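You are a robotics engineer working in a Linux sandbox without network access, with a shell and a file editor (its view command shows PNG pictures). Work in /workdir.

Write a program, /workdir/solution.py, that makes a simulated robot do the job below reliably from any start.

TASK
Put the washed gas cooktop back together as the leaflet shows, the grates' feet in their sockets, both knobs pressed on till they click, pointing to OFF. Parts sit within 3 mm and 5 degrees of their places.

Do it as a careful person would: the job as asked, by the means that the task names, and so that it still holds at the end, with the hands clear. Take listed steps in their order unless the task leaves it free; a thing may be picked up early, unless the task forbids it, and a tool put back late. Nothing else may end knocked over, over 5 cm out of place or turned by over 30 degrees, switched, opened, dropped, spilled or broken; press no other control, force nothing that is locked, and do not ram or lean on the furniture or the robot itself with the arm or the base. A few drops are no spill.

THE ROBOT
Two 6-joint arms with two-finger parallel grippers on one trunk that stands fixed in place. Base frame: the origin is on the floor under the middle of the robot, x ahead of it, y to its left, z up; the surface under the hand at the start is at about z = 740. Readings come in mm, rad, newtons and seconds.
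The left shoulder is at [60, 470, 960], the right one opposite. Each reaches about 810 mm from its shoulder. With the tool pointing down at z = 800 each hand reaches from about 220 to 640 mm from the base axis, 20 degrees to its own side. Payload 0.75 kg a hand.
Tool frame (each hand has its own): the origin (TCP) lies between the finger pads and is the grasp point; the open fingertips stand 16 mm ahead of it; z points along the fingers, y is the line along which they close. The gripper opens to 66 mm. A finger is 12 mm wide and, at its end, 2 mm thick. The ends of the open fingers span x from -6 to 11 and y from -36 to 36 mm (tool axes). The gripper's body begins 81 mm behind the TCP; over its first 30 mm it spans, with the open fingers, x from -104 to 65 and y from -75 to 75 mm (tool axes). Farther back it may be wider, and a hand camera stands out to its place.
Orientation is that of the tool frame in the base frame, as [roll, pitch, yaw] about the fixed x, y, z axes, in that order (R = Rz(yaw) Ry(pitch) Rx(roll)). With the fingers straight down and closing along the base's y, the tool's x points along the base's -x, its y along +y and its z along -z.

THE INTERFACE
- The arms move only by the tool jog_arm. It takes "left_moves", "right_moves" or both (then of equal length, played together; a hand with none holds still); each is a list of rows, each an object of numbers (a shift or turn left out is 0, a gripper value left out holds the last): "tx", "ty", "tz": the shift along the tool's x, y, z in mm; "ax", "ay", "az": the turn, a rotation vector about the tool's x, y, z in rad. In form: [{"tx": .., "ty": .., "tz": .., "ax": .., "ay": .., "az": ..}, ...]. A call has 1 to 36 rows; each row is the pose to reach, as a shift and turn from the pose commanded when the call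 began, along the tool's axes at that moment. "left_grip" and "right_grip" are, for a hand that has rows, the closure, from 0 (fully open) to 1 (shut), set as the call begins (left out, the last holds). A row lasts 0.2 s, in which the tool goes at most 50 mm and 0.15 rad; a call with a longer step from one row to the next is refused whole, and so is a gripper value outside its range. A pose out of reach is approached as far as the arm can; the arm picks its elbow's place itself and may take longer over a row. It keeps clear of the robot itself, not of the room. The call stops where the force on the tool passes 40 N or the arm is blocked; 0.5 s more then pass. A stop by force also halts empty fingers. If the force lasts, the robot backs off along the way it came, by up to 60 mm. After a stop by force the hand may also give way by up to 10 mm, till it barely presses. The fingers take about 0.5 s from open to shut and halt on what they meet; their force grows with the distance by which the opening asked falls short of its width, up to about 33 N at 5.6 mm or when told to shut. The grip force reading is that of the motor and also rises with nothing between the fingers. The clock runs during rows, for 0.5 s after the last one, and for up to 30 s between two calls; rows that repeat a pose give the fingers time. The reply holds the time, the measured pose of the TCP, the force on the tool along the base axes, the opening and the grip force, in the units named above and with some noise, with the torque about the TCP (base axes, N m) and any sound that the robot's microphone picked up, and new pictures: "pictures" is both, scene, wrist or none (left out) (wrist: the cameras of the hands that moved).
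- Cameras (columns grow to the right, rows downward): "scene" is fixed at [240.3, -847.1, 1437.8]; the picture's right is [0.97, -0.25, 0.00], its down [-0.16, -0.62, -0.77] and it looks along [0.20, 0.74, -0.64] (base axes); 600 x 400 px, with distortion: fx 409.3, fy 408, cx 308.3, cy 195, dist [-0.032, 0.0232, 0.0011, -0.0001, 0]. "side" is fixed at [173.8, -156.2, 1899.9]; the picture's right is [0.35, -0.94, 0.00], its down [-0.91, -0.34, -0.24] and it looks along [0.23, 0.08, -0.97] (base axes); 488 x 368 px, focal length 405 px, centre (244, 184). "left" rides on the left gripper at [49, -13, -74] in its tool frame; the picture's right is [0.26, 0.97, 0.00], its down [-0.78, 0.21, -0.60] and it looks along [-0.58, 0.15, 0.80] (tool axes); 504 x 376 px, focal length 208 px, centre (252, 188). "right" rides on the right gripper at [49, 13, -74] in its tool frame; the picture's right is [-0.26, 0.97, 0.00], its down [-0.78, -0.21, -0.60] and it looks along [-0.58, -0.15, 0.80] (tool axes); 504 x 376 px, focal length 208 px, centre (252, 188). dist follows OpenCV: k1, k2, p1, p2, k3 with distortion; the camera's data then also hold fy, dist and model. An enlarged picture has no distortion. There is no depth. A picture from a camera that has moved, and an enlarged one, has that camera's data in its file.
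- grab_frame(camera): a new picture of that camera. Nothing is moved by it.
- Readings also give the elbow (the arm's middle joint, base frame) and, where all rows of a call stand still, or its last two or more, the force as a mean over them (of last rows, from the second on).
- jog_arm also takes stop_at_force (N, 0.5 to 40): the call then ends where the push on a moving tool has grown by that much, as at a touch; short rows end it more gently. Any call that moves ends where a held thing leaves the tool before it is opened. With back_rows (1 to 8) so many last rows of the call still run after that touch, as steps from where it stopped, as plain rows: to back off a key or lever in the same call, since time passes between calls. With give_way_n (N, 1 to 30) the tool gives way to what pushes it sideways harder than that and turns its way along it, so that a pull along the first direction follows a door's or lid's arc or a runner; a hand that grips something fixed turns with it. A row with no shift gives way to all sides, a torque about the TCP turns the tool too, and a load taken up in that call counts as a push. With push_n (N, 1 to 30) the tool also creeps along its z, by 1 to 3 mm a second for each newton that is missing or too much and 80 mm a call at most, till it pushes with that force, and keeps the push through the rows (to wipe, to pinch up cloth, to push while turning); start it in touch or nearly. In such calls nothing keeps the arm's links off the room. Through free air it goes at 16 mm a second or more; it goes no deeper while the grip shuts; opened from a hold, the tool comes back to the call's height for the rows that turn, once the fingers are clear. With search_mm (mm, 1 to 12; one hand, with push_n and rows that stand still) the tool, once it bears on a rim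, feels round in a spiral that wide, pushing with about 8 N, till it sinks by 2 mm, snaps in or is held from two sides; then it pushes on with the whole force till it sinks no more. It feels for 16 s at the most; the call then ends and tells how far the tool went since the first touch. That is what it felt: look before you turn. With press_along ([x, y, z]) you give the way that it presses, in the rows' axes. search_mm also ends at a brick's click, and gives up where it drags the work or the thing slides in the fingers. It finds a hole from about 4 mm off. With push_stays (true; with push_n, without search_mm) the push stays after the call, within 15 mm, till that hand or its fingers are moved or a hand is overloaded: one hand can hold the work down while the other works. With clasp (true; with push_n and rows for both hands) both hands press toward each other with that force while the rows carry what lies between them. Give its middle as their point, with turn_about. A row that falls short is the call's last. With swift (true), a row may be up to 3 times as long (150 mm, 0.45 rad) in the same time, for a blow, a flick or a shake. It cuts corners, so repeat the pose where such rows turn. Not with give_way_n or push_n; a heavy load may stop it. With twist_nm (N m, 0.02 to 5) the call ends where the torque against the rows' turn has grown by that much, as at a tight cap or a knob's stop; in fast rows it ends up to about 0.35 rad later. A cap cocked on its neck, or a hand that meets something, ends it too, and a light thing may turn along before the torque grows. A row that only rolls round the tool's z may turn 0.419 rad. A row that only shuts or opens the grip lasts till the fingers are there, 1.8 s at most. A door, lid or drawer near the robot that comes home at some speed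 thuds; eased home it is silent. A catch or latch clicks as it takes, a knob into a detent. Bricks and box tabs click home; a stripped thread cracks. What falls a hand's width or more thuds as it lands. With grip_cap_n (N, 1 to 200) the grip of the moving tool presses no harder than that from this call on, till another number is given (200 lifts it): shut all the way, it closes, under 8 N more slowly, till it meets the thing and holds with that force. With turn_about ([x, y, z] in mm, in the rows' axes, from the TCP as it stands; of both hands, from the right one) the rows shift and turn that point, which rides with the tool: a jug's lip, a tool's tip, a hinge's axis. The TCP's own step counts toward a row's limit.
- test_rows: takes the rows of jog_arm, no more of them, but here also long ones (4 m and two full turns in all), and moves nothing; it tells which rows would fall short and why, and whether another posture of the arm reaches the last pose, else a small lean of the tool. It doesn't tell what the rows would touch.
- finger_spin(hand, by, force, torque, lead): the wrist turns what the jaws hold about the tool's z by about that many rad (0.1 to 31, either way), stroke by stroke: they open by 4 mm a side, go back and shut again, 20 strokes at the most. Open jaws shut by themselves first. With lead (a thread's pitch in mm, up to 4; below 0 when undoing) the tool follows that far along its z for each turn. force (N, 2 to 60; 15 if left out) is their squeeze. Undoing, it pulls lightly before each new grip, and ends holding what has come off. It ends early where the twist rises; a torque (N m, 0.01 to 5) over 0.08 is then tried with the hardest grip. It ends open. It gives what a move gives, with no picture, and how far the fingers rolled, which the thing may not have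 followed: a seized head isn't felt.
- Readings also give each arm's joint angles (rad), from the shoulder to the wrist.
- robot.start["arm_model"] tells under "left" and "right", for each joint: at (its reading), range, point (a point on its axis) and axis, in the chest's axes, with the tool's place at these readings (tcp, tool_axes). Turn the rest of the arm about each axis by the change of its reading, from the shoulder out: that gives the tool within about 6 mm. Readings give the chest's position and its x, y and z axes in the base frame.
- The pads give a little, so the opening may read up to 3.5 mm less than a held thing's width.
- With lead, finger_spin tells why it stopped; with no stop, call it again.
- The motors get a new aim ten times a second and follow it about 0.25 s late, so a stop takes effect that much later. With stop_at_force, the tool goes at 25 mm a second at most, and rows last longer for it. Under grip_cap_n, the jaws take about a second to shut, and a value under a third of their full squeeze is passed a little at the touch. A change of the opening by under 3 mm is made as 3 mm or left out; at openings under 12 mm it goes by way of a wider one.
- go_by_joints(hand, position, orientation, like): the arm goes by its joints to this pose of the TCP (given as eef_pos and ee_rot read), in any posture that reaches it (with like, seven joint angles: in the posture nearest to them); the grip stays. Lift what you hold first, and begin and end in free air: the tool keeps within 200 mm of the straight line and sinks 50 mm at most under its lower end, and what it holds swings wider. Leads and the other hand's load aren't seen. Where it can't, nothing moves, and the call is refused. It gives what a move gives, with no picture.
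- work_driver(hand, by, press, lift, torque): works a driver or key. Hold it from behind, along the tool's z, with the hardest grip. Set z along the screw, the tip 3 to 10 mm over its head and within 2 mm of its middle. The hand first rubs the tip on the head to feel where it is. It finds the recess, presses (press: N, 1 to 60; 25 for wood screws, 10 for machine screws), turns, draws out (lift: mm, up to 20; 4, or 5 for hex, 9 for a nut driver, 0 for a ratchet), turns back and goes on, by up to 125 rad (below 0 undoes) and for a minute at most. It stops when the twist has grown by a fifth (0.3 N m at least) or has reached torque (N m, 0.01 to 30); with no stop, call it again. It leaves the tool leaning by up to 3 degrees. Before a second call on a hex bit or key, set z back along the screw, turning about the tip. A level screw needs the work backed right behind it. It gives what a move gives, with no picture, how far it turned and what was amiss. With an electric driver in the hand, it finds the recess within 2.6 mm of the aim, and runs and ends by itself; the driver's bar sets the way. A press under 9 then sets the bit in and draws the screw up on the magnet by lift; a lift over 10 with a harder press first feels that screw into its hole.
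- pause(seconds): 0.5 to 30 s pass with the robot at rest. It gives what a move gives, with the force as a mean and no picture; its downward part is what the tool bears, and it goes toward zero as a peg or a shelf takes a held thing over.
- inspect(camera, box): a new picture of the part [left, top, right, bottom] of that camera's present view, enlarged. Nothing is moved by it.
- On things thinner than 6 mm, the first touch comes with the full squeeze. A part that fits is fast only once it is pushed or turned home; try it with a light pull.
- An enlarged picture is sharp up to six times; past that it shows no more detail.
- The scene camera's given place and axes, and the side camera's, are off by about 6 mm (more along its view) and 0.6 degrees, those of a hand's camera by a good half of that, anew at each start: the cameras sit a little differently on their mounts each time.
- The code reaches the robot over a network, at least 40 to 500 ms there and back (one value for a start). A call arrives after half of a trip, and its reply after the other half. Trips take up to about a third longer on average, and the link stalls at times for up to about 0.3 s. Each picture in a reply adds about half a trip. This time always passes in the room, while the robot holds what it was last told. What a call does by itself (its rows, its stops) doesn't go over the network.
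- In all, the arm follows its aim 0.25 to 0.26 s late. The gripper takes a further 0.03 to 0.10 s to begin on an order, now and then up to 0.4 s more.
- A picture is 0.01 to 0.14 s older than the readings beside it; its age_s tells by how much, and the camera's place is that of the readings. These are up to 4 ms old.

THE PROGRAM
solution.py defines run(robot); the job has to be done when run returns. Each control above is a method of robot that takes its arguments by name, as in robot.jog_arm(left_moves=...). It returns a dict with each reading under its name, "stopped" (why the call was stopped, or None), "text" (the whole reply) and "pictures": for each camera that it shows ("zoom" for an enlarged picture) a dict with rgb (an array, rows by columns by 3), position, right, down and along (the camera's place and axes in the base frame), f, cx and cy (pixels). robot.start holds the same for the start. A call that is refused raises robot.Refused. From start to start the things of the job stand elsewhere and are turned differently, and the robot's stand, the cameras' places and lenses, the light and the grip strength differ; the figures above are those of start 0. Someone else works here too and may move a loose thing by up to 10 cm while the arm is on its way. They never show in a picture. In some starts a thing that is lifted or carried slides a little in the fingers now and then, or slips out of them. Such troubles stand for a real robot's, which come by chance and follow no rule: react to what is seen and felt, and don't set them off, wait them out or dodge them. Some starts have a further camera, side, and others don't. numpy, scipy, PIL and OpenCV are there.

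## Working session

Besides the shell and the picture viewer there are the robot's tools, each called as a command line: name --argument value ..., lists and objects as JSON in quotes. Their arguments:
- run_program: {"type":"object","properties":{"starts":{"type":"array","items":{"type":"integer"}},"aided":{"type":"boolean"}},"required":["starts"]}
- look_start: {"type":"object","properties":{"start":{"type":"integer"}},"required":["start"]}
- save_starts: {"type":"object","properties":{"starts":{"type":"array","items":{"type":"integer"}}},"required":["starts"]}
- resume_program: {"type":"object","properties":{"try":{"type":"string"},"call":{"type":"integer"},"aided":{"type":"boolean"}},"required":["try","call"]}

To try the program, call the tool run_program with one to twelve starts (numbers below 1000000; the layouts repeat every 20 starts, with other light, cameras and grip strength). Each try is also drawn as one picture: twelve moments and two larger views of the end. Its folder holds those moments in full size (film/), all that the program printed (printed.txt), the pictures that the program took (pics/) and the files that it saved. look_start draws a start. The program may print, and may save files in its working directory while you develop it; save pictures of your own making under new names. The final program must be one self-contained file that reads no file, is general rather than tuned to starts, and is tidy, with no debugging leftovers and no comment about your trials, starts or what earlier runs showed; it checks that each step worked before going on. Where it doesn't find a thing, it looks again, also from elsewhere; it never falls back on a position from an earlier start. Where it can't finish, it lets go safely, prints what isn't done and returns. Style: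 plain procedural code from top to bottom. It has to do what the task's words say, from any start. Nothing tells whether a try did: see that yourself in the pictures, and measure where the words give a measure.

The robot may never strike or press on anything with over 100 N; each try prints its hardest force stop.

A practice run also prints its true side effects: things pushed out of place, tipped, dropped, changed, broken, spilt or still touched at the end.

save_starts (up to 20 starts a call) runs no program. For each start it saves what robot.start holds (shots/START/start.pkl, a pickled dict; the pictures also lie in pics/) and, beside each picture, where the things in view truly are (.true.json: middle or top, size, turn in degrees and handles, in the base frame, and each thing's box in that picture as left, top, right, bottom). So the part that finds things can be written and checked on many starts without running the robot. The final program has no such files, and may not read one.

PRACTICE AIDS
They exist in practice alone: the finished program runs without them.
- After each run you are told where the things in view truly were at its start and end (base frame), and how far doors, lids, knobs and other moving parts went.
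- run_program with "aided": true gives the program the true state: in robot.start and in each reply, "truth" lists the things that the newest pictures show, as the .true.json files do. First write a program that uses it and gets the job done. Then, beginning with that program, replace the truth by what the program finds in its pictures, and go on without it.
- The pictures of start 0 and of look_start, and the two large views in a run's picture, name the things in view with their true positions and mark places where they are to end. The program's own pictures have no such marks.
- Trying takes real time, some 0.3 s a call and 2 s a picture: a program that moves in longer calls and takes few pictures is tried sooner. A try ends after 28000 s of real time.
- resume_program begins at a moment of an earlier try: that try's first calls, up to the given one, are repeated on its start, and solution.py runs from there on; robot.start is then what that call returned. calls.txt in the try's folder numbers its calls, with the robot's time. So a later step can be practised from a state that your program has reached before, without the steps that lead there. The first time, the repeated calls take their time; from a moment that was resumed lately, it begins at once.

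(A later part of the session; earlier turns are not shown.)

run_program --starts '[0]' --aided true

```text
start 0: the program ran to its end; ended at 9 s after 22 calls; force stops 0; side effects: none; picture: runs/002_start0/film.png
truly, at the start (base frame, mm): gas cooktop middle [512.0, -2.0, 782.0], turned -89.0 degrees; drip bowl middle [353.0, 293.0, 750.0], turned 105.0 degrees; large burner head middle [318.0, -143.0, 753.0], turned 168.0 degrees; large burner cap middle [293.0, 59.0, 747.0], turned 57.0 degrees; pan grate middle [652.0, 339.0, 768.0], turned 66.0 degrees; drip bowl middle [374.0, -361.0, 750.0], turned -105.0 degrees; small burner head middle [328.0, 161.0, 753.0], turned -77.0 degrees; small burner cap middle [249.0, -58.0, 747.0], turned 134.0 degrees; pan grate middle [615.0, -345.0, 768.0], turned 165.0 degrees; burner knob middle [520.0, 501.0, 753.0], turned 80.0 degrees; burner knob middle [420.0, -483.0, 753.0], turned 20.0 degrees
truly, at the end (base frame, mm): gas cooktop middle [512.0, -2.0, 782.0], turned -89.0 degrees; drip bowl middle [353.0, 293.0, 750.0], turned 105.0 degrees; large burner head middle [318.0, -143.0, 753.0], turned 168.0 degrees; large burner cap middle [293.0, 59.0, 747.0], turned 57.0 degrees; pan grate middle [652.0, 339.0, 768.0], turned 66.0 degrees; drip bowl middle [374.0, -361.0, 750.0], turned -105.0 degrees; small burner head middle [328.0, 161.0, 753.0], turned -77.0 degrees; small burner cap middle [249.0, -58.0, 747.0], turned 134.0 degrees; pan grate middle [615.0, -345.0, 768.0], turned 165.0 degrees; burner knob middle [520.0, 501.0, 753.0], turned 80.0 degrees; burner knob middle [420.0, -483.0, 753.0], turned 20.0 degrees
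position': array([ 173.8, -156.2, 1899.9]), 'right': array([ 0.3466, -0.938 ,  0.    ]), 'down': array([-0.9099, -0.3363, -0.2427]), 'along': array([ 0.2277,  0.0841, -0.9701]), 'f': 4942.6, 'cx': 85.4, 'cy': -426.0, 'age_s': 0.087, 'rgb': (368, 488, 3)}
scene [249, -58, 747] {'position': array([ 240.3, -847.1, 1437.8]), 'right': array([ 0.967 , -0.2548,  0.    ]), 'down': array([-0.1637, -0.6215, -0.7661]), 'along': array([ 0.1952,  0.7409, -0.6427]), 'f': 4027.2, 'cx': 1056.3, 'cy': 59.4, 'age_s': 0.104, 'rgb': (396, 600, 3)}
side [249, -58, 747] {'position': array([ 173.8, -156.2, 1899.9]), 'right': array([ 0.3466, -0.938 ,  0.    ]), 'down': array([-0.9099, -0.3363, -0.2427]), 'along': array([ 0.2277,  0.0841, -0.9701]), 'f': 4942.6, 'cx': 536.8, 'cy': -584.6, 'age_s': 0.068, 'rgb': (368, 488, 3)}
scene [374, -361, 750] {'position': array([ 240.3, -847.1, 1437.8]), 'right': array([ 0.967 , -0.2548,  0.    ]), 'down': array([-0.1637, -0.6215, -0.7661]), 'along': array([ 0.1952,  0.7409, -0.6427]), 'f': 1786.1, 'cx': 290.4, 'cy': -240.8, 'age_s': 0.095, 'rgb': (396, 600, 3)}
side [374, -361, 750] {'position': array([ 173.8, -156.2, 1899.9]), 'right': array([ 0.3466, -0.938 ,  0.    ]), 'down': array([-0.9099, -0.3363, -0.2427]), 'along': array([ 0.2277,  0.0841, -0.9701]), 'f': 1863.6, 'cx': -179.2, 'cy': -82.8, 'age_s': 0.095, 'rgb': (368, 488, 3)}
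scene [615, -345, 768] {'position': array([ 240.3, -847.1, 1437.8]), 'right': array([ 0.967 , -0.2548,  0.    ]), 'down': array([-0.1637, -0.6215, -0.7661]), 'along': array([ 0.1952,  0.7409, -0.6427]), 'f': 1782.8, 'cx': -177.9, 'cy': -87.5, 'age_s': 0.066, 'rgb': (396, 600, 3)}
side [615, -345, 768] {'position': array([ 173.8, -156.2, 1899.9]), 'right': array([ 0.3466, -0.938 ,  0.    ]), 'down': array([-0.9099, -0.3363, -0.2427]), 'along': array([ 0.2277,  0.0841, -0.9701]), 'f': 1847.7, 'cx': -269.1, 'cy': 284.3, 'age_s': 0.066, 'rgb': (368, 488, 3)}
scene [420, -483, 753] {'position': array([ 240.3, -847.1, 1437.8]), 'right': array([ 0.967 , -0.2548,  0.    ]), 'down': array([-0.1637, -0.6215, -0.7661]), 'along': array([ 0.1952,  0.7409, -0.6427]), 'f': 3993.8, 'cx': -133.1, 'cy': -1245.5, 'age_s': 0.113, 'rgb': (396, 600, 3)}
side [420, -483, 753] {'position': array([ 173.8, -156.2, 1899.9]), 'right': array([ 0.3466, -0.938 ,  0.    ]), 'down': array([-0.9099, -0.3363, -0.2427]), 'along': array([ 0.2277,  0.0841, -0.9701]), 'f': 4942.6, 'cx': -1451.8, 'cy': -523.6, 'age_s': 0.113, 'rgb': (368, 488, 3)}
```

```bash
cd /workdir; ls runs/002_start0 runs/002_start0/pics; cat runs/002_start0/calls.txt | cut -c1-200; cut -c1-400 runs/002_start0/printed.txt | head -50
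cat > dev/tile.py <<'E'
import sys,cv2,numpy as np
out=sys.argv[1]; n=int(sys.argv[2]); fs=sys.argv[3:]
ims=[cv2.imread(f) for f in fs]
H=max(i.shape[0] for i in ims); W=max(i.shape[1] for i in ims)
rows=(len(ims)+n-1)//n
g=np.zeros((rows*H,n*W,3),np.uint8)
for k,(f,i) in enumerate(zip(fs,ims)):
    y,x=k//n*H,k%n*W
    g[y:y+i.shape[0],x:x+i.shape[1]]=i
    cv2.putText(g,f.split('/')[-1][:-4],(x+3,y+12),0,0.42,(255,0,255),1)
cv2.imwrite(out,g)
E
```

```text
runs/002_start0:
calls.txt
film
film.png
pics
printed.txt
solution.py

runs/002_start0/pics:
000_left.json
000_left.png
000_right.json
000_right.png
000_scene.json
000_scene.png
000_side.json
000_side.png
001_left.json
001_left.png
001_right.json
001_right.png
001_scene.json
001_scene.png
002_zoom.json
002_zoom.png
003_zoom.json
003_zoom.png
004_zoom.json
004_zoom.png
005_zoom.json
005_zoom.png
006_zoom.json
006_zoom.png
007_zoom.json
007_zoom.png
008_zoom.json
008_zoom.png
009_zoom.json
009_zoom.png
010_zoom.json
010_zoom.png
011_zoom.json
011_zoom.png
012_zoom.json
012_zoom.png
013_zoom.json
013_zoom.png
014_zoom.json
014_zoom.png
015_zoom.json
015_zoom.png
016_zoom.json
016_zoom.png
017_zoom.json
017_zoom.png
018_zoom.json
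018_zoom.png
020_zoom.json
020_zoom.png
021_zoom.json
021_zoom.png
022_zoom.json
022_zoom.png
023_zoom.json
023_zoom.png
1 2.6 s jog_arm
2 3.1 s inspect
3 3.4 s inspect
4 3.7 s inspect
5 4.0 s inspect
6 4.2 s inspect
7 4.5 s inspect
8 4.8 s inspect
9 5.1 s inspect
10 5.4 s inspect
11 5.7 s inspect
12 6.0 s inspect
13 6.3 s inspect
14 6.5 s inspect
15 6.8 s inspect
16 7.1 s inspect
17 7.4 s inspect
18 7.7 s inspect
19 8.0 s inspect
20 8.2 s inspect
21 8.5 s inspect
22 8.8 s inspect
[{'name': 'gas cooktop', 'centre': [512.0, -2.0, 782.0], 'size': [400.0, 274.0, 84.0], 'yaw': -89.0, 'tilt': 0, 'foot_top_z': [740.0, 824.0]}, {'name': 'drip bowl', 'centre': [353.0, 293.0, 750.0], 'size': [126.0, 126.0, 20.0], 'yaw': 105.0, 'tilt': 0, 'foot_top_z': [740.0, 760.0]}, {'name': 'large burner head', 'centre': [318.0, -143.0, 753.0], 'size': [58.0, 58.0, 26.0], 'yaw': 168.0, 'tilt': 0,
time: 2.6
left_eef_pos: [320.8, 408.7, 1115.8]
left_ee_rot: [-3.14, -0.021, -3.141]
left_wrist_force: [1.8, -1.2, 0.0]
left_torque: [-0.01, -0.16, 0.06]
left_opening: 65.9
left_grasp_force: 0.1
left_joint angles: [0.225, -0.274, 0.0, 1.676, 0.007, 1.761, 0.225]
left_elbow: [36.8, 475.1, 1265.1]
right_eef_pos: [325.6, -440.6, 1148.9]
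right_ee_rot: [3.14, -0.03, 3.142]
right_wrist_force: [-0.3, 0.3, -3.6]
right_torque: [-0.01, -0.19, -0.05]
right_opening: 65.9
right_grasp_force: 0.0
right_joint angles: [0.106, -0.244, 0.0, 1.534, 0.005, 1.881, 0.108]
right_elbow: [44.7, -472.0, 1265.0]
left joints allow a turn about the tool's z of: [3.142, -2.793]
right joints allow a turn about the tool's z of: [2.967, -3.142]
chest position: [0.1, -0.0, 960.2]
chest axes: [[1.0, 0.0, 0.0], [0.0, 1.0, 0.0], [0.0, 0.0, 1.0]]
['scene', 'right', 'left']
side [790, 0, 870] {'position': array([ 173.8, -156.2, 1899.9]), 'right': array([ 0.3466, -0.938 ,  0.    ]), 'down': array([-0.9099, -0.3363, -0.2427]), 'along': array([ 0.2277,  0.0841, -0.9701]), 'f': 1062.9, 'cx': 183.7, 'cy': 482.8, 'age_s': 0.109, 'rgb': (368, 488, 3)}
2.62 times; it has an f, cx and cy of its own
side [740, 100, 800] {'position': array([ 173.8, -156.2, 1899.9]), 'right': array([ 0.3466, -0.938 ,  0.    ]), 'down': array([-0.9099, -0.3363, -0.2427]), 'along': array([ 0.2277,  0.0841, -0.9701]), 'f': 2125.8, 'cx': 325.3, 'cy': 771.7, 'age_s': 0.056, 'rgb': (368, 488, 3)}
side [820, 100, 920] {'position': array([ 173.8, -156.2, 1899.9]), 'right': array([ 0.3466, -0.938 ,  0.    ]), 'down': array([-0.9099, -0.3363, -0.2427]), 'along': array([ 0.2277,  0.0841, -0.9701]), 'f': 2125.8, 'cx': 278.1, 'cy': 965.5, 'age_s': 0.1, 'rgb': (368, 488, 3)}
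side [740, -100, 800] {'position': array([ 173.8, -156.2, 1899.9]), 'right': array([ 0.3466, -0.938 ,  0.    ]), 'down': array([-0.9099, -0.3363, -0.2427]), 'along': array([ 0.2277,  0.0841, -0.9701]), 'f': 2125.8, 'cx': -5.2, 'cy': 661.5, 'age_s': 0.114, 'rgb': (368, 488, 3)}
side [820, -100, 920] {'position': array([ 173.8, -156.2, 1899.9]), 'right': array([ 0.3466, -0.938 ,  0.    ]), 'down': array([-0.9099, -0.3363, -0.2427]), 'along': array([ 0.2277,  0.0841, -0.9701]), 'f': 2125.8, 'cx': -84.0, 'cy': 897.6, 'age_s': 0.117, 'rgb': (368, 488, 3)}
side [512, 0, 800] {'position': array([ 173.8, -156.2, 1899.9]), 'right': array([ 0.3466, -0.938 ,  0.    ]), 'down': array([-0.9099, -0.3363, -0.2427]), 'along': array([ 0.2277,  0.0841, -0.9701]), 'f': 1142.8, 'cx': 273.6, 'cy': 277.1, 'age_s': 0.074, 'rgb': (368, 488, 3)}
side [512, 100, 800] {'position': array([ 173.8, -156.2, 1899.9]), 'right': array([ 0.3466, -0.938 ,  0.    ]), 'down': array([-0.9099, -0.3363, -0.2427]), 'along': array([ 0.2277,  0.0841, -0.9701]), 'f': 2325.9, 'cx': 493.7, 'cy': 442.4, 'age_s': 0.098, 'rgb': (368, 488, 3)}
side [512, -100, 800] {'position': array([ 173.8, -156.2, 1899.9]), 'right': array([ 0.3466, -0.938 ,  0.    ]), 'down': array([-0.9099, -0.3363, -0.2427]), 'along': array([ 0.2277,  0.0841, -0.9701]), 'f': 2325.9, 'cx': 114.8, 'cy': 310.3, 'age_s': 0.112, 'rgb': (368, 488, 3)}
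scene [512, 0, 800] {'position': array([ 240.3, -847.1, 1437.8]), 'right': array([ 0.967 , -0.2548,  0.    ]), 'down': array([-0.1637, -0.6215, -0.7661]), 'along': array([ 0.1952,  0.7409, -0.6427]), 'f': 1340.5, 'cx': 243.2, 'cy': 300.2, 'age_s': 0.082, 'rgb': (396, 600, 3)}
scene [420, -100, 800] {'position': array([ 240.3, -847.1, 1437.8]), 'right': array([ 0.967 , -0.2548,  0.    ]), 'down': array([-0.1637, -0.6215, -0.7661]), 'along': array([ 0.1952,  0.7409, -0.6427]), 'f': 4035.6, 'cx': 371.9, 'cy': 227.6, 'age_s': 0.106, 'rgb': (396, 600, 3)}
scene [540, -100, 800] {'position': array([ 240.3, -847.1, 1437.8]), 'right': array([ 0.967 , -0.2548,  0.    ]), 'down': array([-0.1637, -0.6215, -0.7661]), 'along': array([ 0.1952,  0.7409, -0.6427]), 'f': 4035.6, 'cx': -86.8, 'cy': 297.1, 'age_s': 0.103, 'rgb': (396, 600, 3)}
scene [318, -143, 753] {'position': array([ 240.3, -847.1, 1437.8]), 'right': array([ 0.967 , -0.2548,  0.    ]), 'down': array([-0.1637, -0.6215, -0.7661]), 'along': array([ 0.1952,  0.7409, -0.6427]), 'f': 4027.2, 'cx': 731.1, 'cy': -108.3, 'age_s': 0.097, 'rgb': (396, 600, 3)}
side [318, -143, 753] {'position': array([ 173.8, -156.2, 1899.9]), 'right': array([ 0.3466, -0.938 ,  0.    ]), 'down': array([-0.9099, -0.3363, -0.2427]), 'along': array([ 0.2277,  0.0841, -0.9701]), 'f': 4942.6, 'cx': 85.4, 'cy': -426.0, 'age_s': 0.087, 'rgb': (368, 488, 3)}
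scene [249, -58, 747] {'position': array([ 240.3, -847.1, 1437.8]), 'right': array([ 0.967 , -0.2548,  0.    ]), 'down': array([-0.1637, -0.6215, -0.7661]), 'along': array([ 0.1952,  0.7409, -0.6427]), 'f': 4027.2, 'cx': 1056.3, 'cy': 59.4, 'age_s': 0.104, 'rgb': (396, 600, 3)}
side [249, -58, 747] {'position': array([ 173.8, -156.2, 1899.9]), 'right': array([ 0.3466, -0.938 ,  0.    ]), 'down': array([-0.9099, -0.3363, -0.2427]), 'along': array([ 0.2277,  0.0841, -0.9701]), 'f': 4942.6, 'cx': 536.8, 'cy': -584.6, 'age_s': 0.068, 'rgb': (368, 488, 3)}
scene [374, -361, 750] {'position': array([ 240.3, -847.1, 1437.8]), 'right': array([ 0.967 , -0.2548,  0.    ]), 'down': array([-0.1637, -0.6215, -0.7661]), 'along': array([ 0.1952,  0.7409, -0.6427]), 'f': 1786.1, 'cx': 290.4, 'cy': -240.8, 'age_s': 0.095, 'rgb': (396, 600, 3)}
side [374, -361, 750] {'position': array([ 173.8, -156.2, 1899.9]), 'right': array([ 0.3466, -0.938 ,  0.    ]), 'down': array([-0.9099, -0.3363, -0.2427]), 'along': array([ 0.2277,  0.0841, -0.9701]), 'f': 1863.6, 'cx': -179.2, 'cy': -82.8, 'age_s': 0.095, 'rgb': (368, 488, 3)}
scene [615, -345, 768] {'position': array([ 240.3, -847.1, 1437.8]), 'right': array([ 0.967 , -0.2548,  0.    ]), 'down': array([-0.1637, -0.6215, -0.7661]), 'along': array([ 0.1952,  0.7409, -0.6427]), 'f': 1782.8, 'cx': -177.9, 'cy': -87.5, 'age_s': 0.066, 'rgb': (396, 600, 3)}
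side [615, -345, 768] {'position': array([ 173.8, -156.2, 1899.9]), 'right': array([ 0.3466, -0.938 ,  0.    ]), 'down': array([-0.9099, -0.3363, -0.2427]), 'along': array([ 0.2277,  0.0841, -0.9701]), 'f': 1847.7, 'cx': -269.1, 'cy': 284.3, 'age_s': 0.066, 'rgb': (368, 488, 3)}
scene [420, -483, 753] {'position': array([ 240.3, -847.1, 1437.8]), 'right': array([ 0.967 , -0.2548,  0.    ]), 'down': array([-0.1637, -0.6215, -0.7661]), 'along': array([ 0.1952,  0.7409, -0.6427]), 'f': 3993.8, 'cx': -133.1, 'cy': -1245.5, 'age_s': 0.113, 'rgb': (396, 600, 3)}
side [420, -483, 753] {'position': array([ 173.8, -156.2, 1899.9]), 'right': array([ 0.3466, -0.938 ,  0.    ]), 'down': array([-0.9099, -0.3363, -0.2427]), 'along': array([ 0.2277,  0.0841, -0.9701]), 'f': 4942.6, 'cx': -1451.8, 'cy': -523.6, 'age_s': 0.113, 'rgb': (368, 488, 3)}
```

```bash
cd /workdir; P=runs/002_start0/pics; python3 dev/tile.py view/a.png 3 $P/00[2-9]_zoom.png $P/010_zoom.png;  python3 dev/tile.py view/b.png 3 $P/01[1-8]_zoom.png $P/02[0-3]_zoom.png
```

```text
(no output)
```

View /workdir/view/a.png

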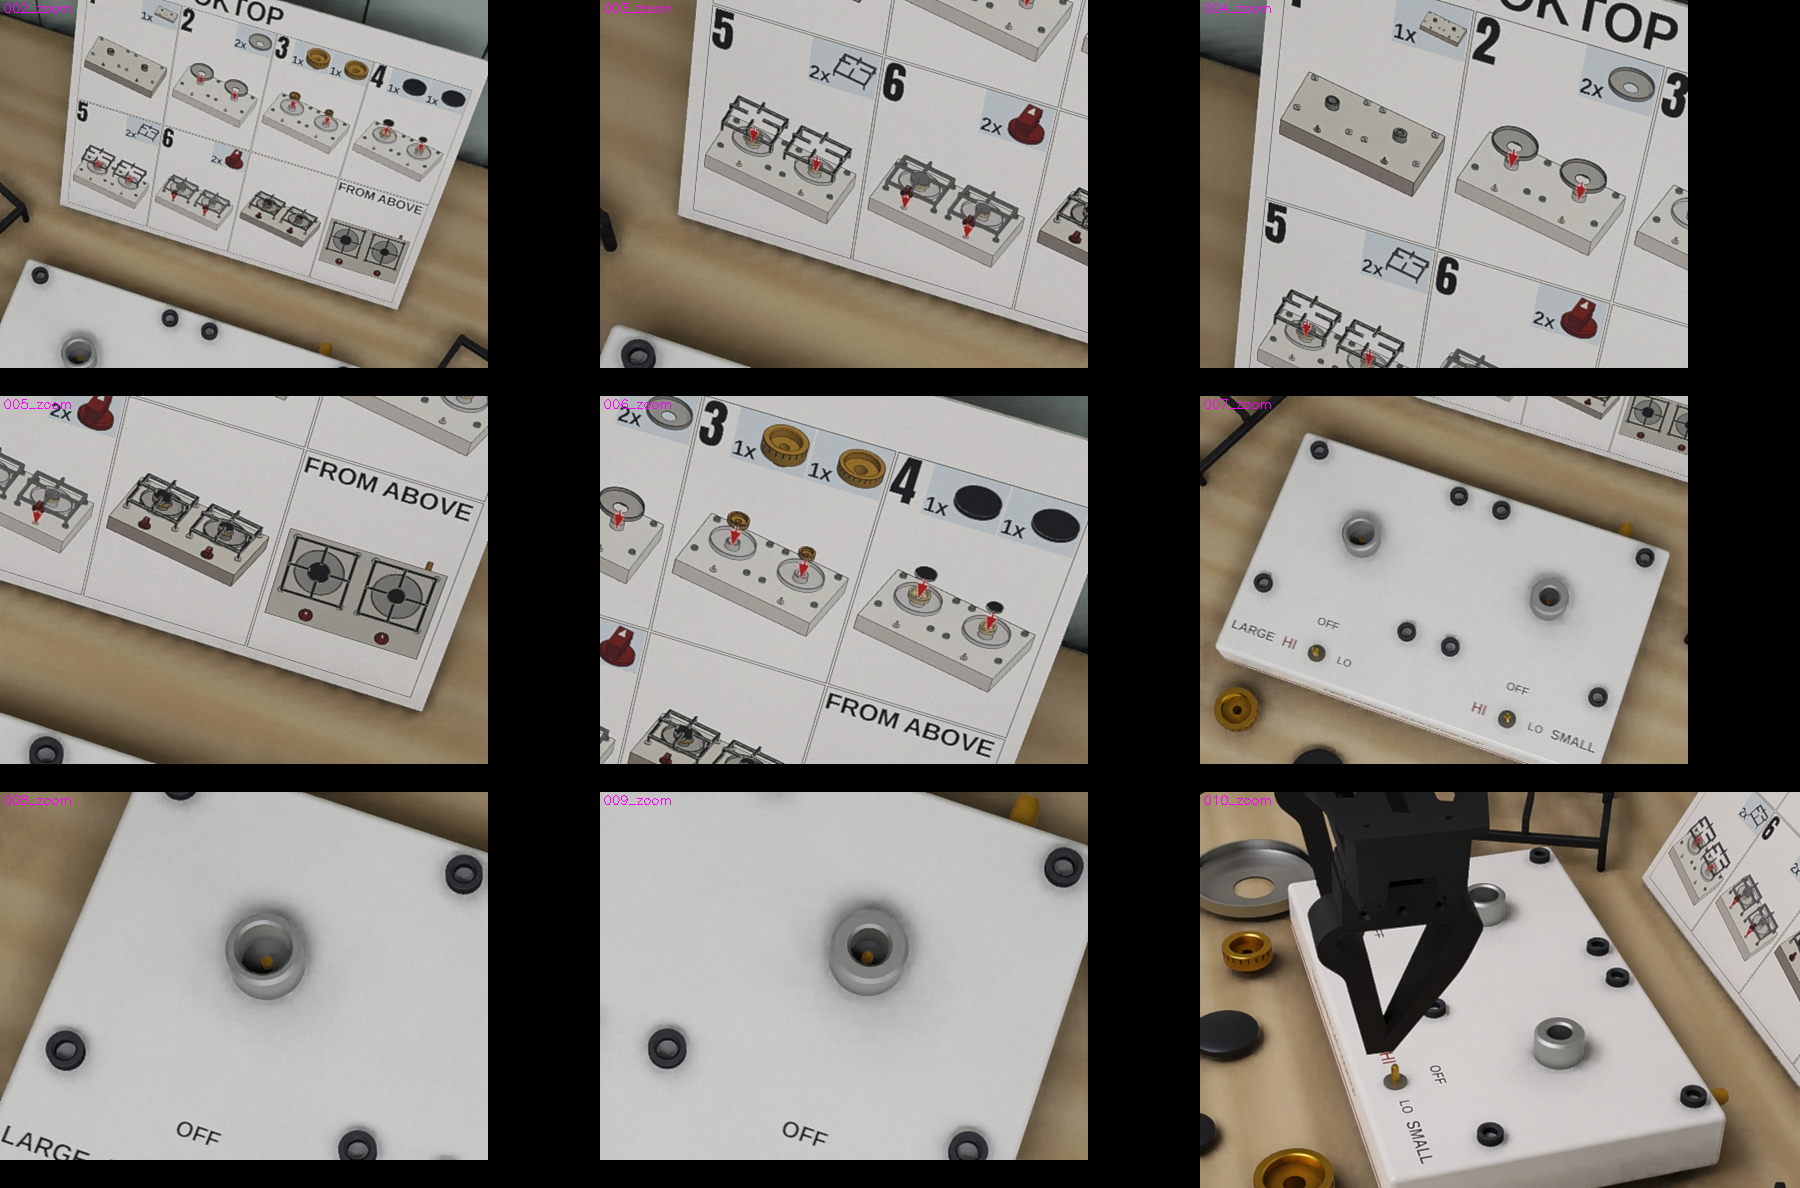

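View /workdir/view/b.png

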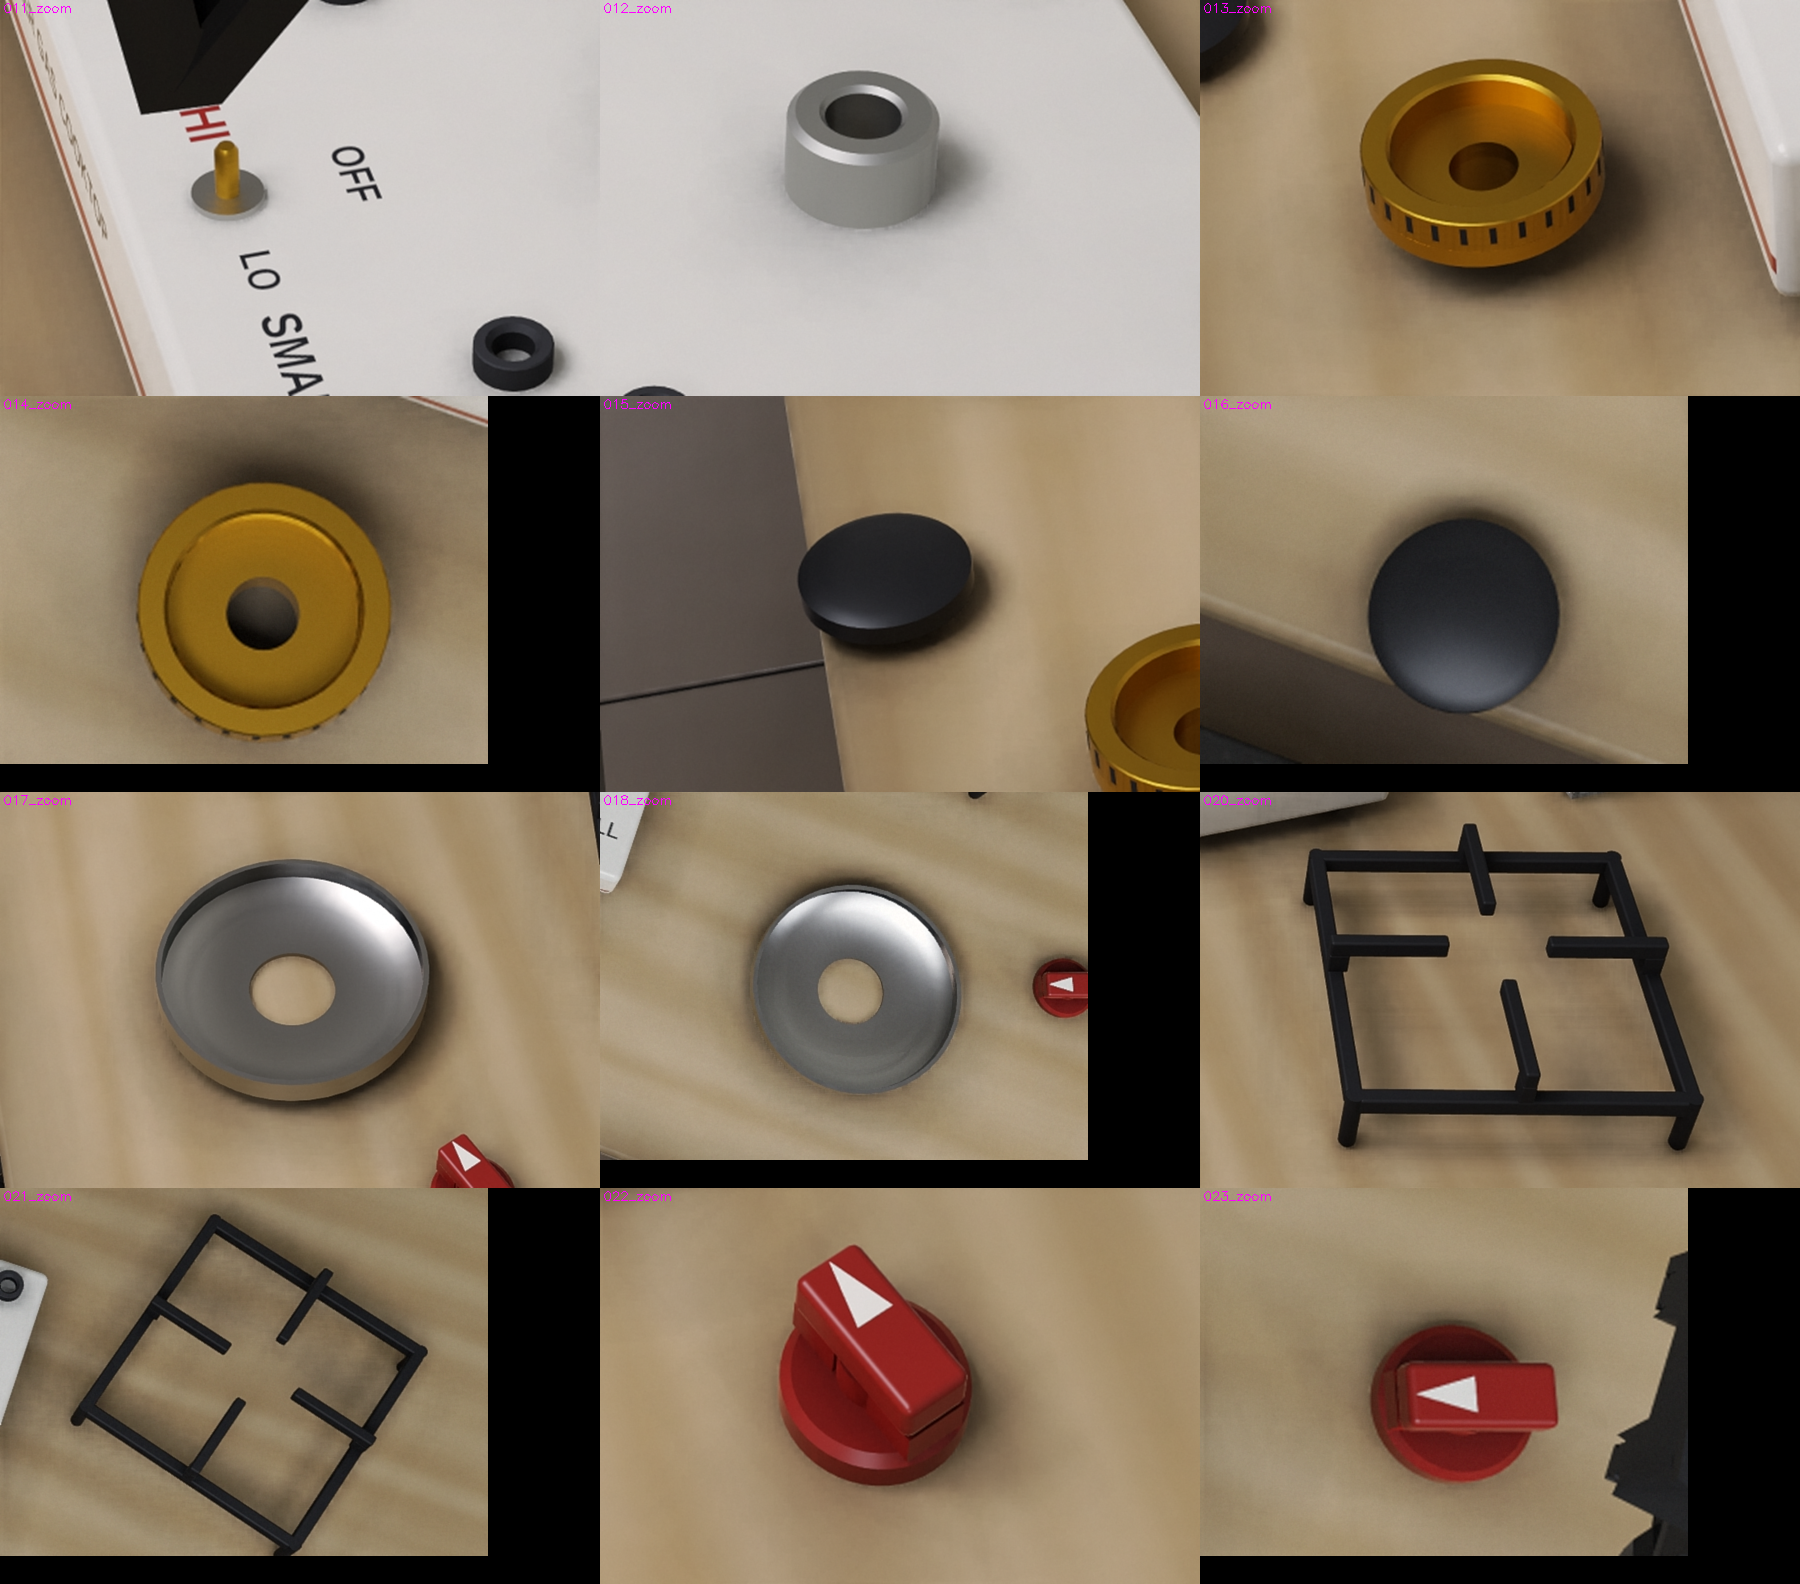

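View /workdir/runs/002_start0/film.png

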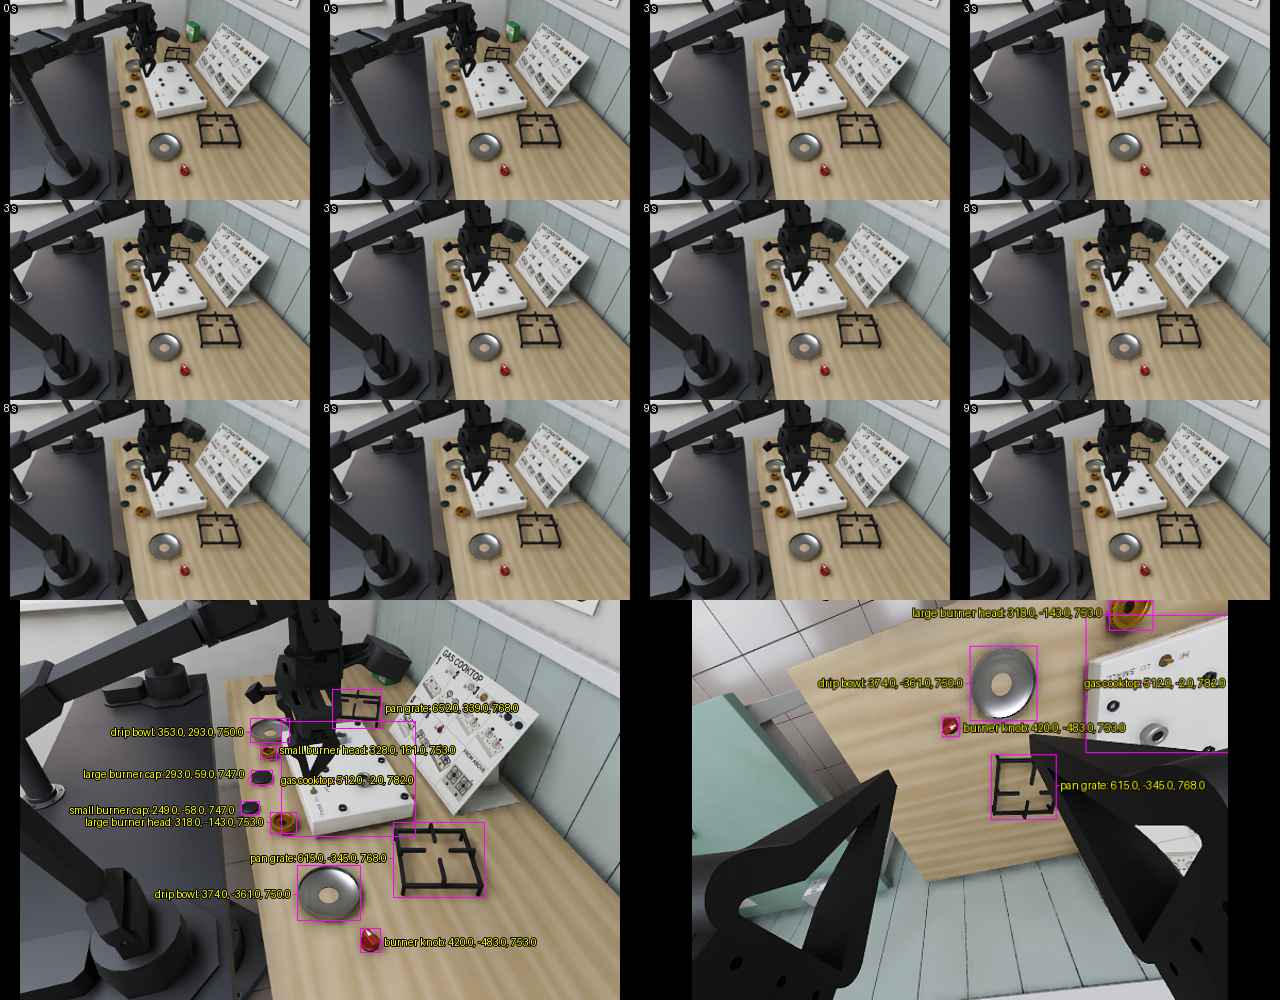

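```bash
cd /workdir; cat > dev/util.py <<'E'
import json,cv2,numpy as np
def load(p):
    p=p.replace('.png','')
    c=json.load(open(p+'.json'))
    c={k:(np.array(v,float) if isinstance(v,list) else v) for k,v in c.items()}
    c['rgb']=cv2.imread(p+'.png')[:,:,::-1].copy()
    return c
def ray(c,u,v):
    d=c['along']+c['right']*(u-c['cx'])/c['f']+c['down']*(v-c['cy'])/c['f']
    return d/np.linalg.norm(d)
def onz(c,u,v,z):
    d=ray(c,u,v); return c['position']+d*(z-c['position'][2])/d[2]
def tri(obs):
    A=np.zeros((3,3));b=np.zeros(3)
    for c,u,v in obs:
        d=ray(c,u,v);M=np.eye(3)-np.outer(d,d);A+=M;b+=M@c['position']
    return np.linalg.solve(A,b)
E
cat > dev/t1.py <<'E'
import sys; sys.path.insert(0,'dev')
from util import *
np.set_printoptions(precision=1,suppress=True)
P='runs/002_start0/pics/'
c=load(P+'007_zoom'); s=load(P+'010_zoom')
a=np.radians(-89);R=np.array([[np.cos(a),-np.sin(a),0],[np.sin(a),np.cos(a),0],[0,0,1]]);o=np.array([512,-2,0])
for n,z,pts in [('sock',807,[(119,54),(259,100),(301,114),(445,161),(63,186),(207,236),(250,250),(398,301)]),('post',824,[(160,136),(349,197)]),('stem',800,[(116,257),(307,323)]),('corner',800,[(106,35),(471,154),(14,252)])]:
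    for p in pts: print(n,(onz(c,*p,z)-o)@R)
print((tri([(c,445,161),(s,493,301)])-o)@R,(tri([(c,398,301),(s,290,339)])-o)@R,(tri([(c,349,197),(s,359,240)])-o)@R,(tri([(c,307,323),(s,195,289)])-o)@R)
E
python3 dev/t1.py
```

```text
sock [-171.9   89.4  807. ]
sock [-17.9  89.1 807. ]
sock [ 27.7  88.8 807. ]
sock [181.7  88.8 807. ]
sock [-173.1  -63.5  807. ]
sock [-18.4 -64.8 807. ]
sock [ 26.8 -64.3 807. ]
sock [181.2 -65.2 807. ]
post [-96.1  13.2 824. ]
post [102.8  14.9 824. ]
stem [ -97.6 -113.4  800. ]
stem [ 103.8 -114.1  800. ]
corner [-194.6  107.8  800. ]
corner [204.7 107.5 800. ]
corner [-195.5 -142.2  800. ]
[181.4  84.5 820.3] [180.8 -67.6 820.2] [103.1  11.3 833.4] [ 104.4 -116.3  815.3]
```

```bash
cd /workdir; cat > dev/mlib.py <<'E'
import numpy as np, cv2, pickle
from scipy.spatial.transform import Rotation as Rot
np.set_printoptions(precision=2,suppress=True,linewidth=200)
S={}
LOG=[]
def note(r):
    for h in ('left','right'):
        if h+'_eef_pos' in r:
            S[h]=(np.array(r[h+'_eef_pos'],float),Rot.from_euler('xyz',r[h+'_ee_rot']).as_matrix())
            S[h+'q']=np.array(r[h+'_joint angles'])
    S['last']=r
    return r
def aim(psi,th):
    psi,th=np.radians([psi,th])
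    z=np.array([np.sin(th)*np.cos(psi),np.sin(th)*np.sin(psi),-np.cos(th)]);y=np.array([-np.sin(psi),np.cos(psi),0])
    return np.c_[np.cross(y,z),y,z]
def rows(t,a,step=30,turn=0.1,hold=0):
    n=int(max(1,np.ceil(np.linalg.norm(t)/step),np.ceil(np.linalg.norm(a)/turn)))
    n=min(n,36-hold)
    return [dict(zip(('tx','ty','tz','ax','ay','az'),map(float,np.r_[t,a]*min(1,k/n)))) for k in range(1,n+1+hold)]
def shift(robot,h,d,step=30,hold=0,**kw):
    return note(robot.jog_arm(**{h+'_moves':rows(S[h][1].T@np.asarray(d,float),np.zeros(3),step,hold=hold)},**kw))
def goto(robot,h,p,R,n=1,step=30,**kw):
    for i in range(n):
        p0,R0=S[h]
        r=note(robot.jog_arm(**{h+'_moves':rows(R0.T@(np.asarray(p,float)-p0),Rot.from_matrix(R0.T@R).as_rotvec(),step)},**kw))
        if r['stopped']: print('STOP',r['stopped'])
    return r
def err(h,p,R):
    return np.r_[S[h][0]-p,np.degrees(Rot.from_matrix(S[h][1]@R.T).as_rotvec())]
def proj(c,P):
    d=np.asarray(P,float)-c['position']
    z=d@c['along']
    return np.array([c['cx']+c['f']*(d@c['right'])/z, c['cy']+c['f']*(d@c['down'])/z])
def zoomat(robot,cam,u,v,k):
    W,H=(504,376) if cam in('left','right') else (600,400) if cam=='scene' else (488,368)
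    w,h=W/k,H/k
    u=np.clip(u-w/2,0,W-w);v=np.clip(v-h/2,0,H-h)
    return robot.inspect(camera=cam,box=[int(u),int(v),int(u+w),int(v+h)])['pictures']['zoom']
def keep(tag,h,pics):
    LOG.append(dict(tag=tag,hand=h,pose=S[h],q=S[h+'q'],opening=S['last'].get(h+'_opening'),pics=pics))
def dump():
    pickle.dump(LOG,open('log.pkl','wb'))
def things(robot,name):
    return sorted([t for t in robot.start['truth'] if t['name']==name],key=lambda t:-t['centre'][1])
E
cat > dev/e1.py <<'E'
def run(robot):
    note(robot.start)
    ck=np.array(things(robot,'gas cooktop')[0]['centre'])
    goto(robot,'right',[300,-480,1100],aim(0,0))
    for h,sg in (('left',1),('right',-1)):
        for dx,dy,z,psi,th in [(-150,100,1050,-30,0),(-100,80,950,-35,10),(-110,100,870,-40,10),(-110,100,870,0,10),(20,100,900,-38,25),(20,100,870,-38,40),(-100,0,930,-50,20),(-200,100,950,0,0),(-50,200,950,-70,10)]:
            p=np.array([ck[0]+dx,ck[1]+sg*dy,z]);R=aim(sg*psi,th)
            for i in range(3):
                r=goto(robot,h,p,R)
                print(h,i,err(h,p,R),r[h+'_wrist_force'],S[h+'q'])
            w=robot.grab_frame(camera=h)['pictures'][h]
            pics=[w]+[zoomat(robot,h,u,v,2.2) for u,v in ((140,90),(364,90),(252,200))]
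            keep('pose',h,pics)
        for d in ([1,0,0],[0,1,0],[0,0,1]):
            for s in (1,-1):
                p0=S[h][0]
                out=[]
                for k in range(6):
                    shift(robot,h,np.array(d)*s*1.5)
                    out.append(S[h][0]-p0)
                print(h,np.array(d)*s,*out)
        goto(robot,h,[300,sg*480,1100],aim(0,0))
    print(S['last']['text'])
    dump()
E
cat dev/mlib.py dev/e1.py > solution.py
```

```text
(no output)
```

run_program --starts '[0]' --aided true

```text
start 0: the program ran to its end; ended at 167 s after 201 calls; force stops 0; side effects: none; picture: runs/003_start0/film.png
truly, at the start (base frame, mm): gas cooktop middle [512.0, -2.0, 782.0], turned -89.0 degrees; drip bowl middle [353.0, 293.0, 750.0], turned 105.0 degrees; large burner head middle [318.0, -143.0, 753.0], turned 168.0 degrees; large burner cap middle [293.0, 59.0, 747.0], turned 57.0 degrees; pan grate middle [652.0, 339.0, 768.0], turned 66.0 degrees; drip bowl middle [374.0, -361.0, 750.0], turned -105.0 degrees; small burner head middle [328.0, 161.0, 753.0], turned -77.0 degrees; small burner cap middle [249.0, -58.0, 747.0], turned 134.0 degrees; pan grate middle [615.0, -345.0, 768.0], turned 165.0 degrees; burner knob middle [520.0, 501.0, 753.0], turned 80.0 degrees; burner knob middle [420.0, -483.0, 753.0], turned 20.0 degrees
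truly, at the end (base frame, mm): gas cooktop middle [512.0, -2.0, 782.0], turned -89.0 degrees; drip bowl middle [353.0, 293.0, 750.0], turned 105.0 degrees; large burner head middle [318.0, -143.0, 753.0], turned 168.0 degrees; large burner cap middle [293.0, 59.0, 747.0], turned 57.0 degrees; pan grate middle [652.0, 339.0, 768.0], turned 66.0 degrees; drip bowl middle [374.0, -361.0, 750.0], turned -105.0 degrees; small burner head middle [328.0, 161.0, 753.0], turned -77.0 degrees; small burner cap middle [249.0, -58.0, 747.0], turned 134.0 degrees; pan grate middle [615.0, -345.0, 768.0], turned 165.0 degrees; burner knob middle [520.0, 501.0, 753.0], turned 80.0 degrees; burner knob middle [420.0, -483.0, 753.0], turned 20.0 degrees
-0.6  -0.5  -1.    0.19 -0.2   0.04] [5.5, 4.2, -2.9] [ 0.66  0.58  0.    1.55 -0.    0.31  0.  ]
right 0 [-0.5  -0.9  17.5   0.93 -1.65 -0.03] [-5.2, -9.2, -1.2] [ 0.94  0.58  0.    1.14 -0.04  1.04  0.08]
right 1 [-2.2   2.1   1.8   0.11 -0.05  0.01] [-7.0, -8.6, -2.4] [ 0.94  0.62  0.    1.13 -0.03  1.05  0.07]
right 2 [-0.4   1.6   0.4  -0.23  0.08 -0.04] [-5.5, -8.7, -2.4] [ 0.94  0.62  0.    1.12 -0.03  1.06  0.07]
right 0 [  5.2    1.   -12.6   -0.72   0.28   0.78] [5.3, 6.9, -1.1] [ 0.96  0.37  0.    1.48 -0.    1.31  0.95]
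right 1 [ 1.4  -2.3  -0.2  -0.32  0.4  -0.38] [4.5, 5.0, -0.9] [0.96 0.34 0.   1.48 0.   1.33 0.97]
right 2 [-1.   -1.2   0.3  -0.2   0.4  -0.49] [4.5, 6.4, -0.2] [0.97 0.34 0.   1.48 0.   1.33 0.98]
right 0 [-3.7   1.6  12.4   1.43 -0.85  0.39] [-7.1, -3.8, -2.1] [ 0.55  0.34  0.    1.45  0.13  1.2  -0.73]
right 1 [-1.9  -0.3   0.9   0.22  0.02  0.01] [-6.9, -3.7, -1.5] [ 0.54  0.36  0.    1.45  0.12  1.19 -0.72]
right 2 [-0.1   0.5   0.    0.22  0.02 -0.11] [-6.5, -3.6, -1.6] [ 0.54  0.37  0.    1.44  0.12  1.19 -0.72]
right [1 0 0] [ 2.   0.5 -0.7] [ 3.4  0.5 -1.1] [ 4.6 -0.4 -0.8] [ 6.3 -0.3 -1.7] [ 8.   0.6 -1.4] [10.8  0.6 -0.6]
right [-1  0  0] [0.2 0.  0.1] [ 0.2 -0.1 -0.1] [-0.8 -0.9 -1.9] [-2.9 -2.1 -5.6] [-3.7 -2.2 -6.9] [-5.1 -2.8 -8.9]
right [0 1 0] [-1.3  1.6  0. ] [-2.2  2.8  0.1] [-2.7  3.6  0.3] [-3.1  4.8  0.6] [-3.8  6.4  1.1] [-2.8  8.6  3.5]
right [ 0 -1  0] [0.2 0.2 0.3] [0.2 0.2 0.4] [ 0.5 -0.4  0.3] [ 0.3 -1.8 -0.4] [ 1.1 -4.2 -1.3] [ 1.  -5.4 -2. ]
right [0 0 1] [-0.1 -0.6 -0.6] [-0.4 -0.8 -0.4] [-1.  -1.2 -0.2] [-1.7 -1.6  0.2] [-2.1 -1.8  1. ] [-2.1 -1.8  1.5]
right [ 0  0 -1] [ 0.  -0.1  0.1] [0.3 0.  0.3] [1.1 0.4 0.6] [1.8 1.  0.7] [2.2 1.2 0.8] [2.6 1.  0.8]
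time: 167.3
left_eef_pos: [297.9, 482.4, 1097.3]
left_ee_rot: [-3.124, 0.01, 3.14]
left_wrist_force: [0.9, 0.1, 0.3]
left_torque: [0.0, 0.0, 0.02]
left_opening: 65.9
left_grasp_force: 0.0
left_joint angles: [-0.068, -0.396, 0.0, 1.843, 0.019, 1.688, -0.068]
left_elbow: [-1.0, 466.0, 1260.1]
right_eef_pos: [298.2, -478.6, 1094.9]
right_ee_rot: [3.127, -0.002, -3.136]
right_wrist_force: [-0.3, -0.4, -4.0]
right_torque: [0.06, -0.2, -0.01]
right_opening: 65.9
right_grasp_force: 0.0
right_joint angles: [-0.049, -0.389, 0.0, 1.845, 0.014, 1.689, -0.052]
right_elbow: [0.9, -467.0, 1259.8]
right joints allow a turn about the tool's z of: [2.967, -2.967]
chest position: [0.1, -0.0, 960.2]
chest axes: [[1.0, 0.0, 0.0], [0.0, 1.0, 0.0], [0.0, 0.0, 1.0]]
```

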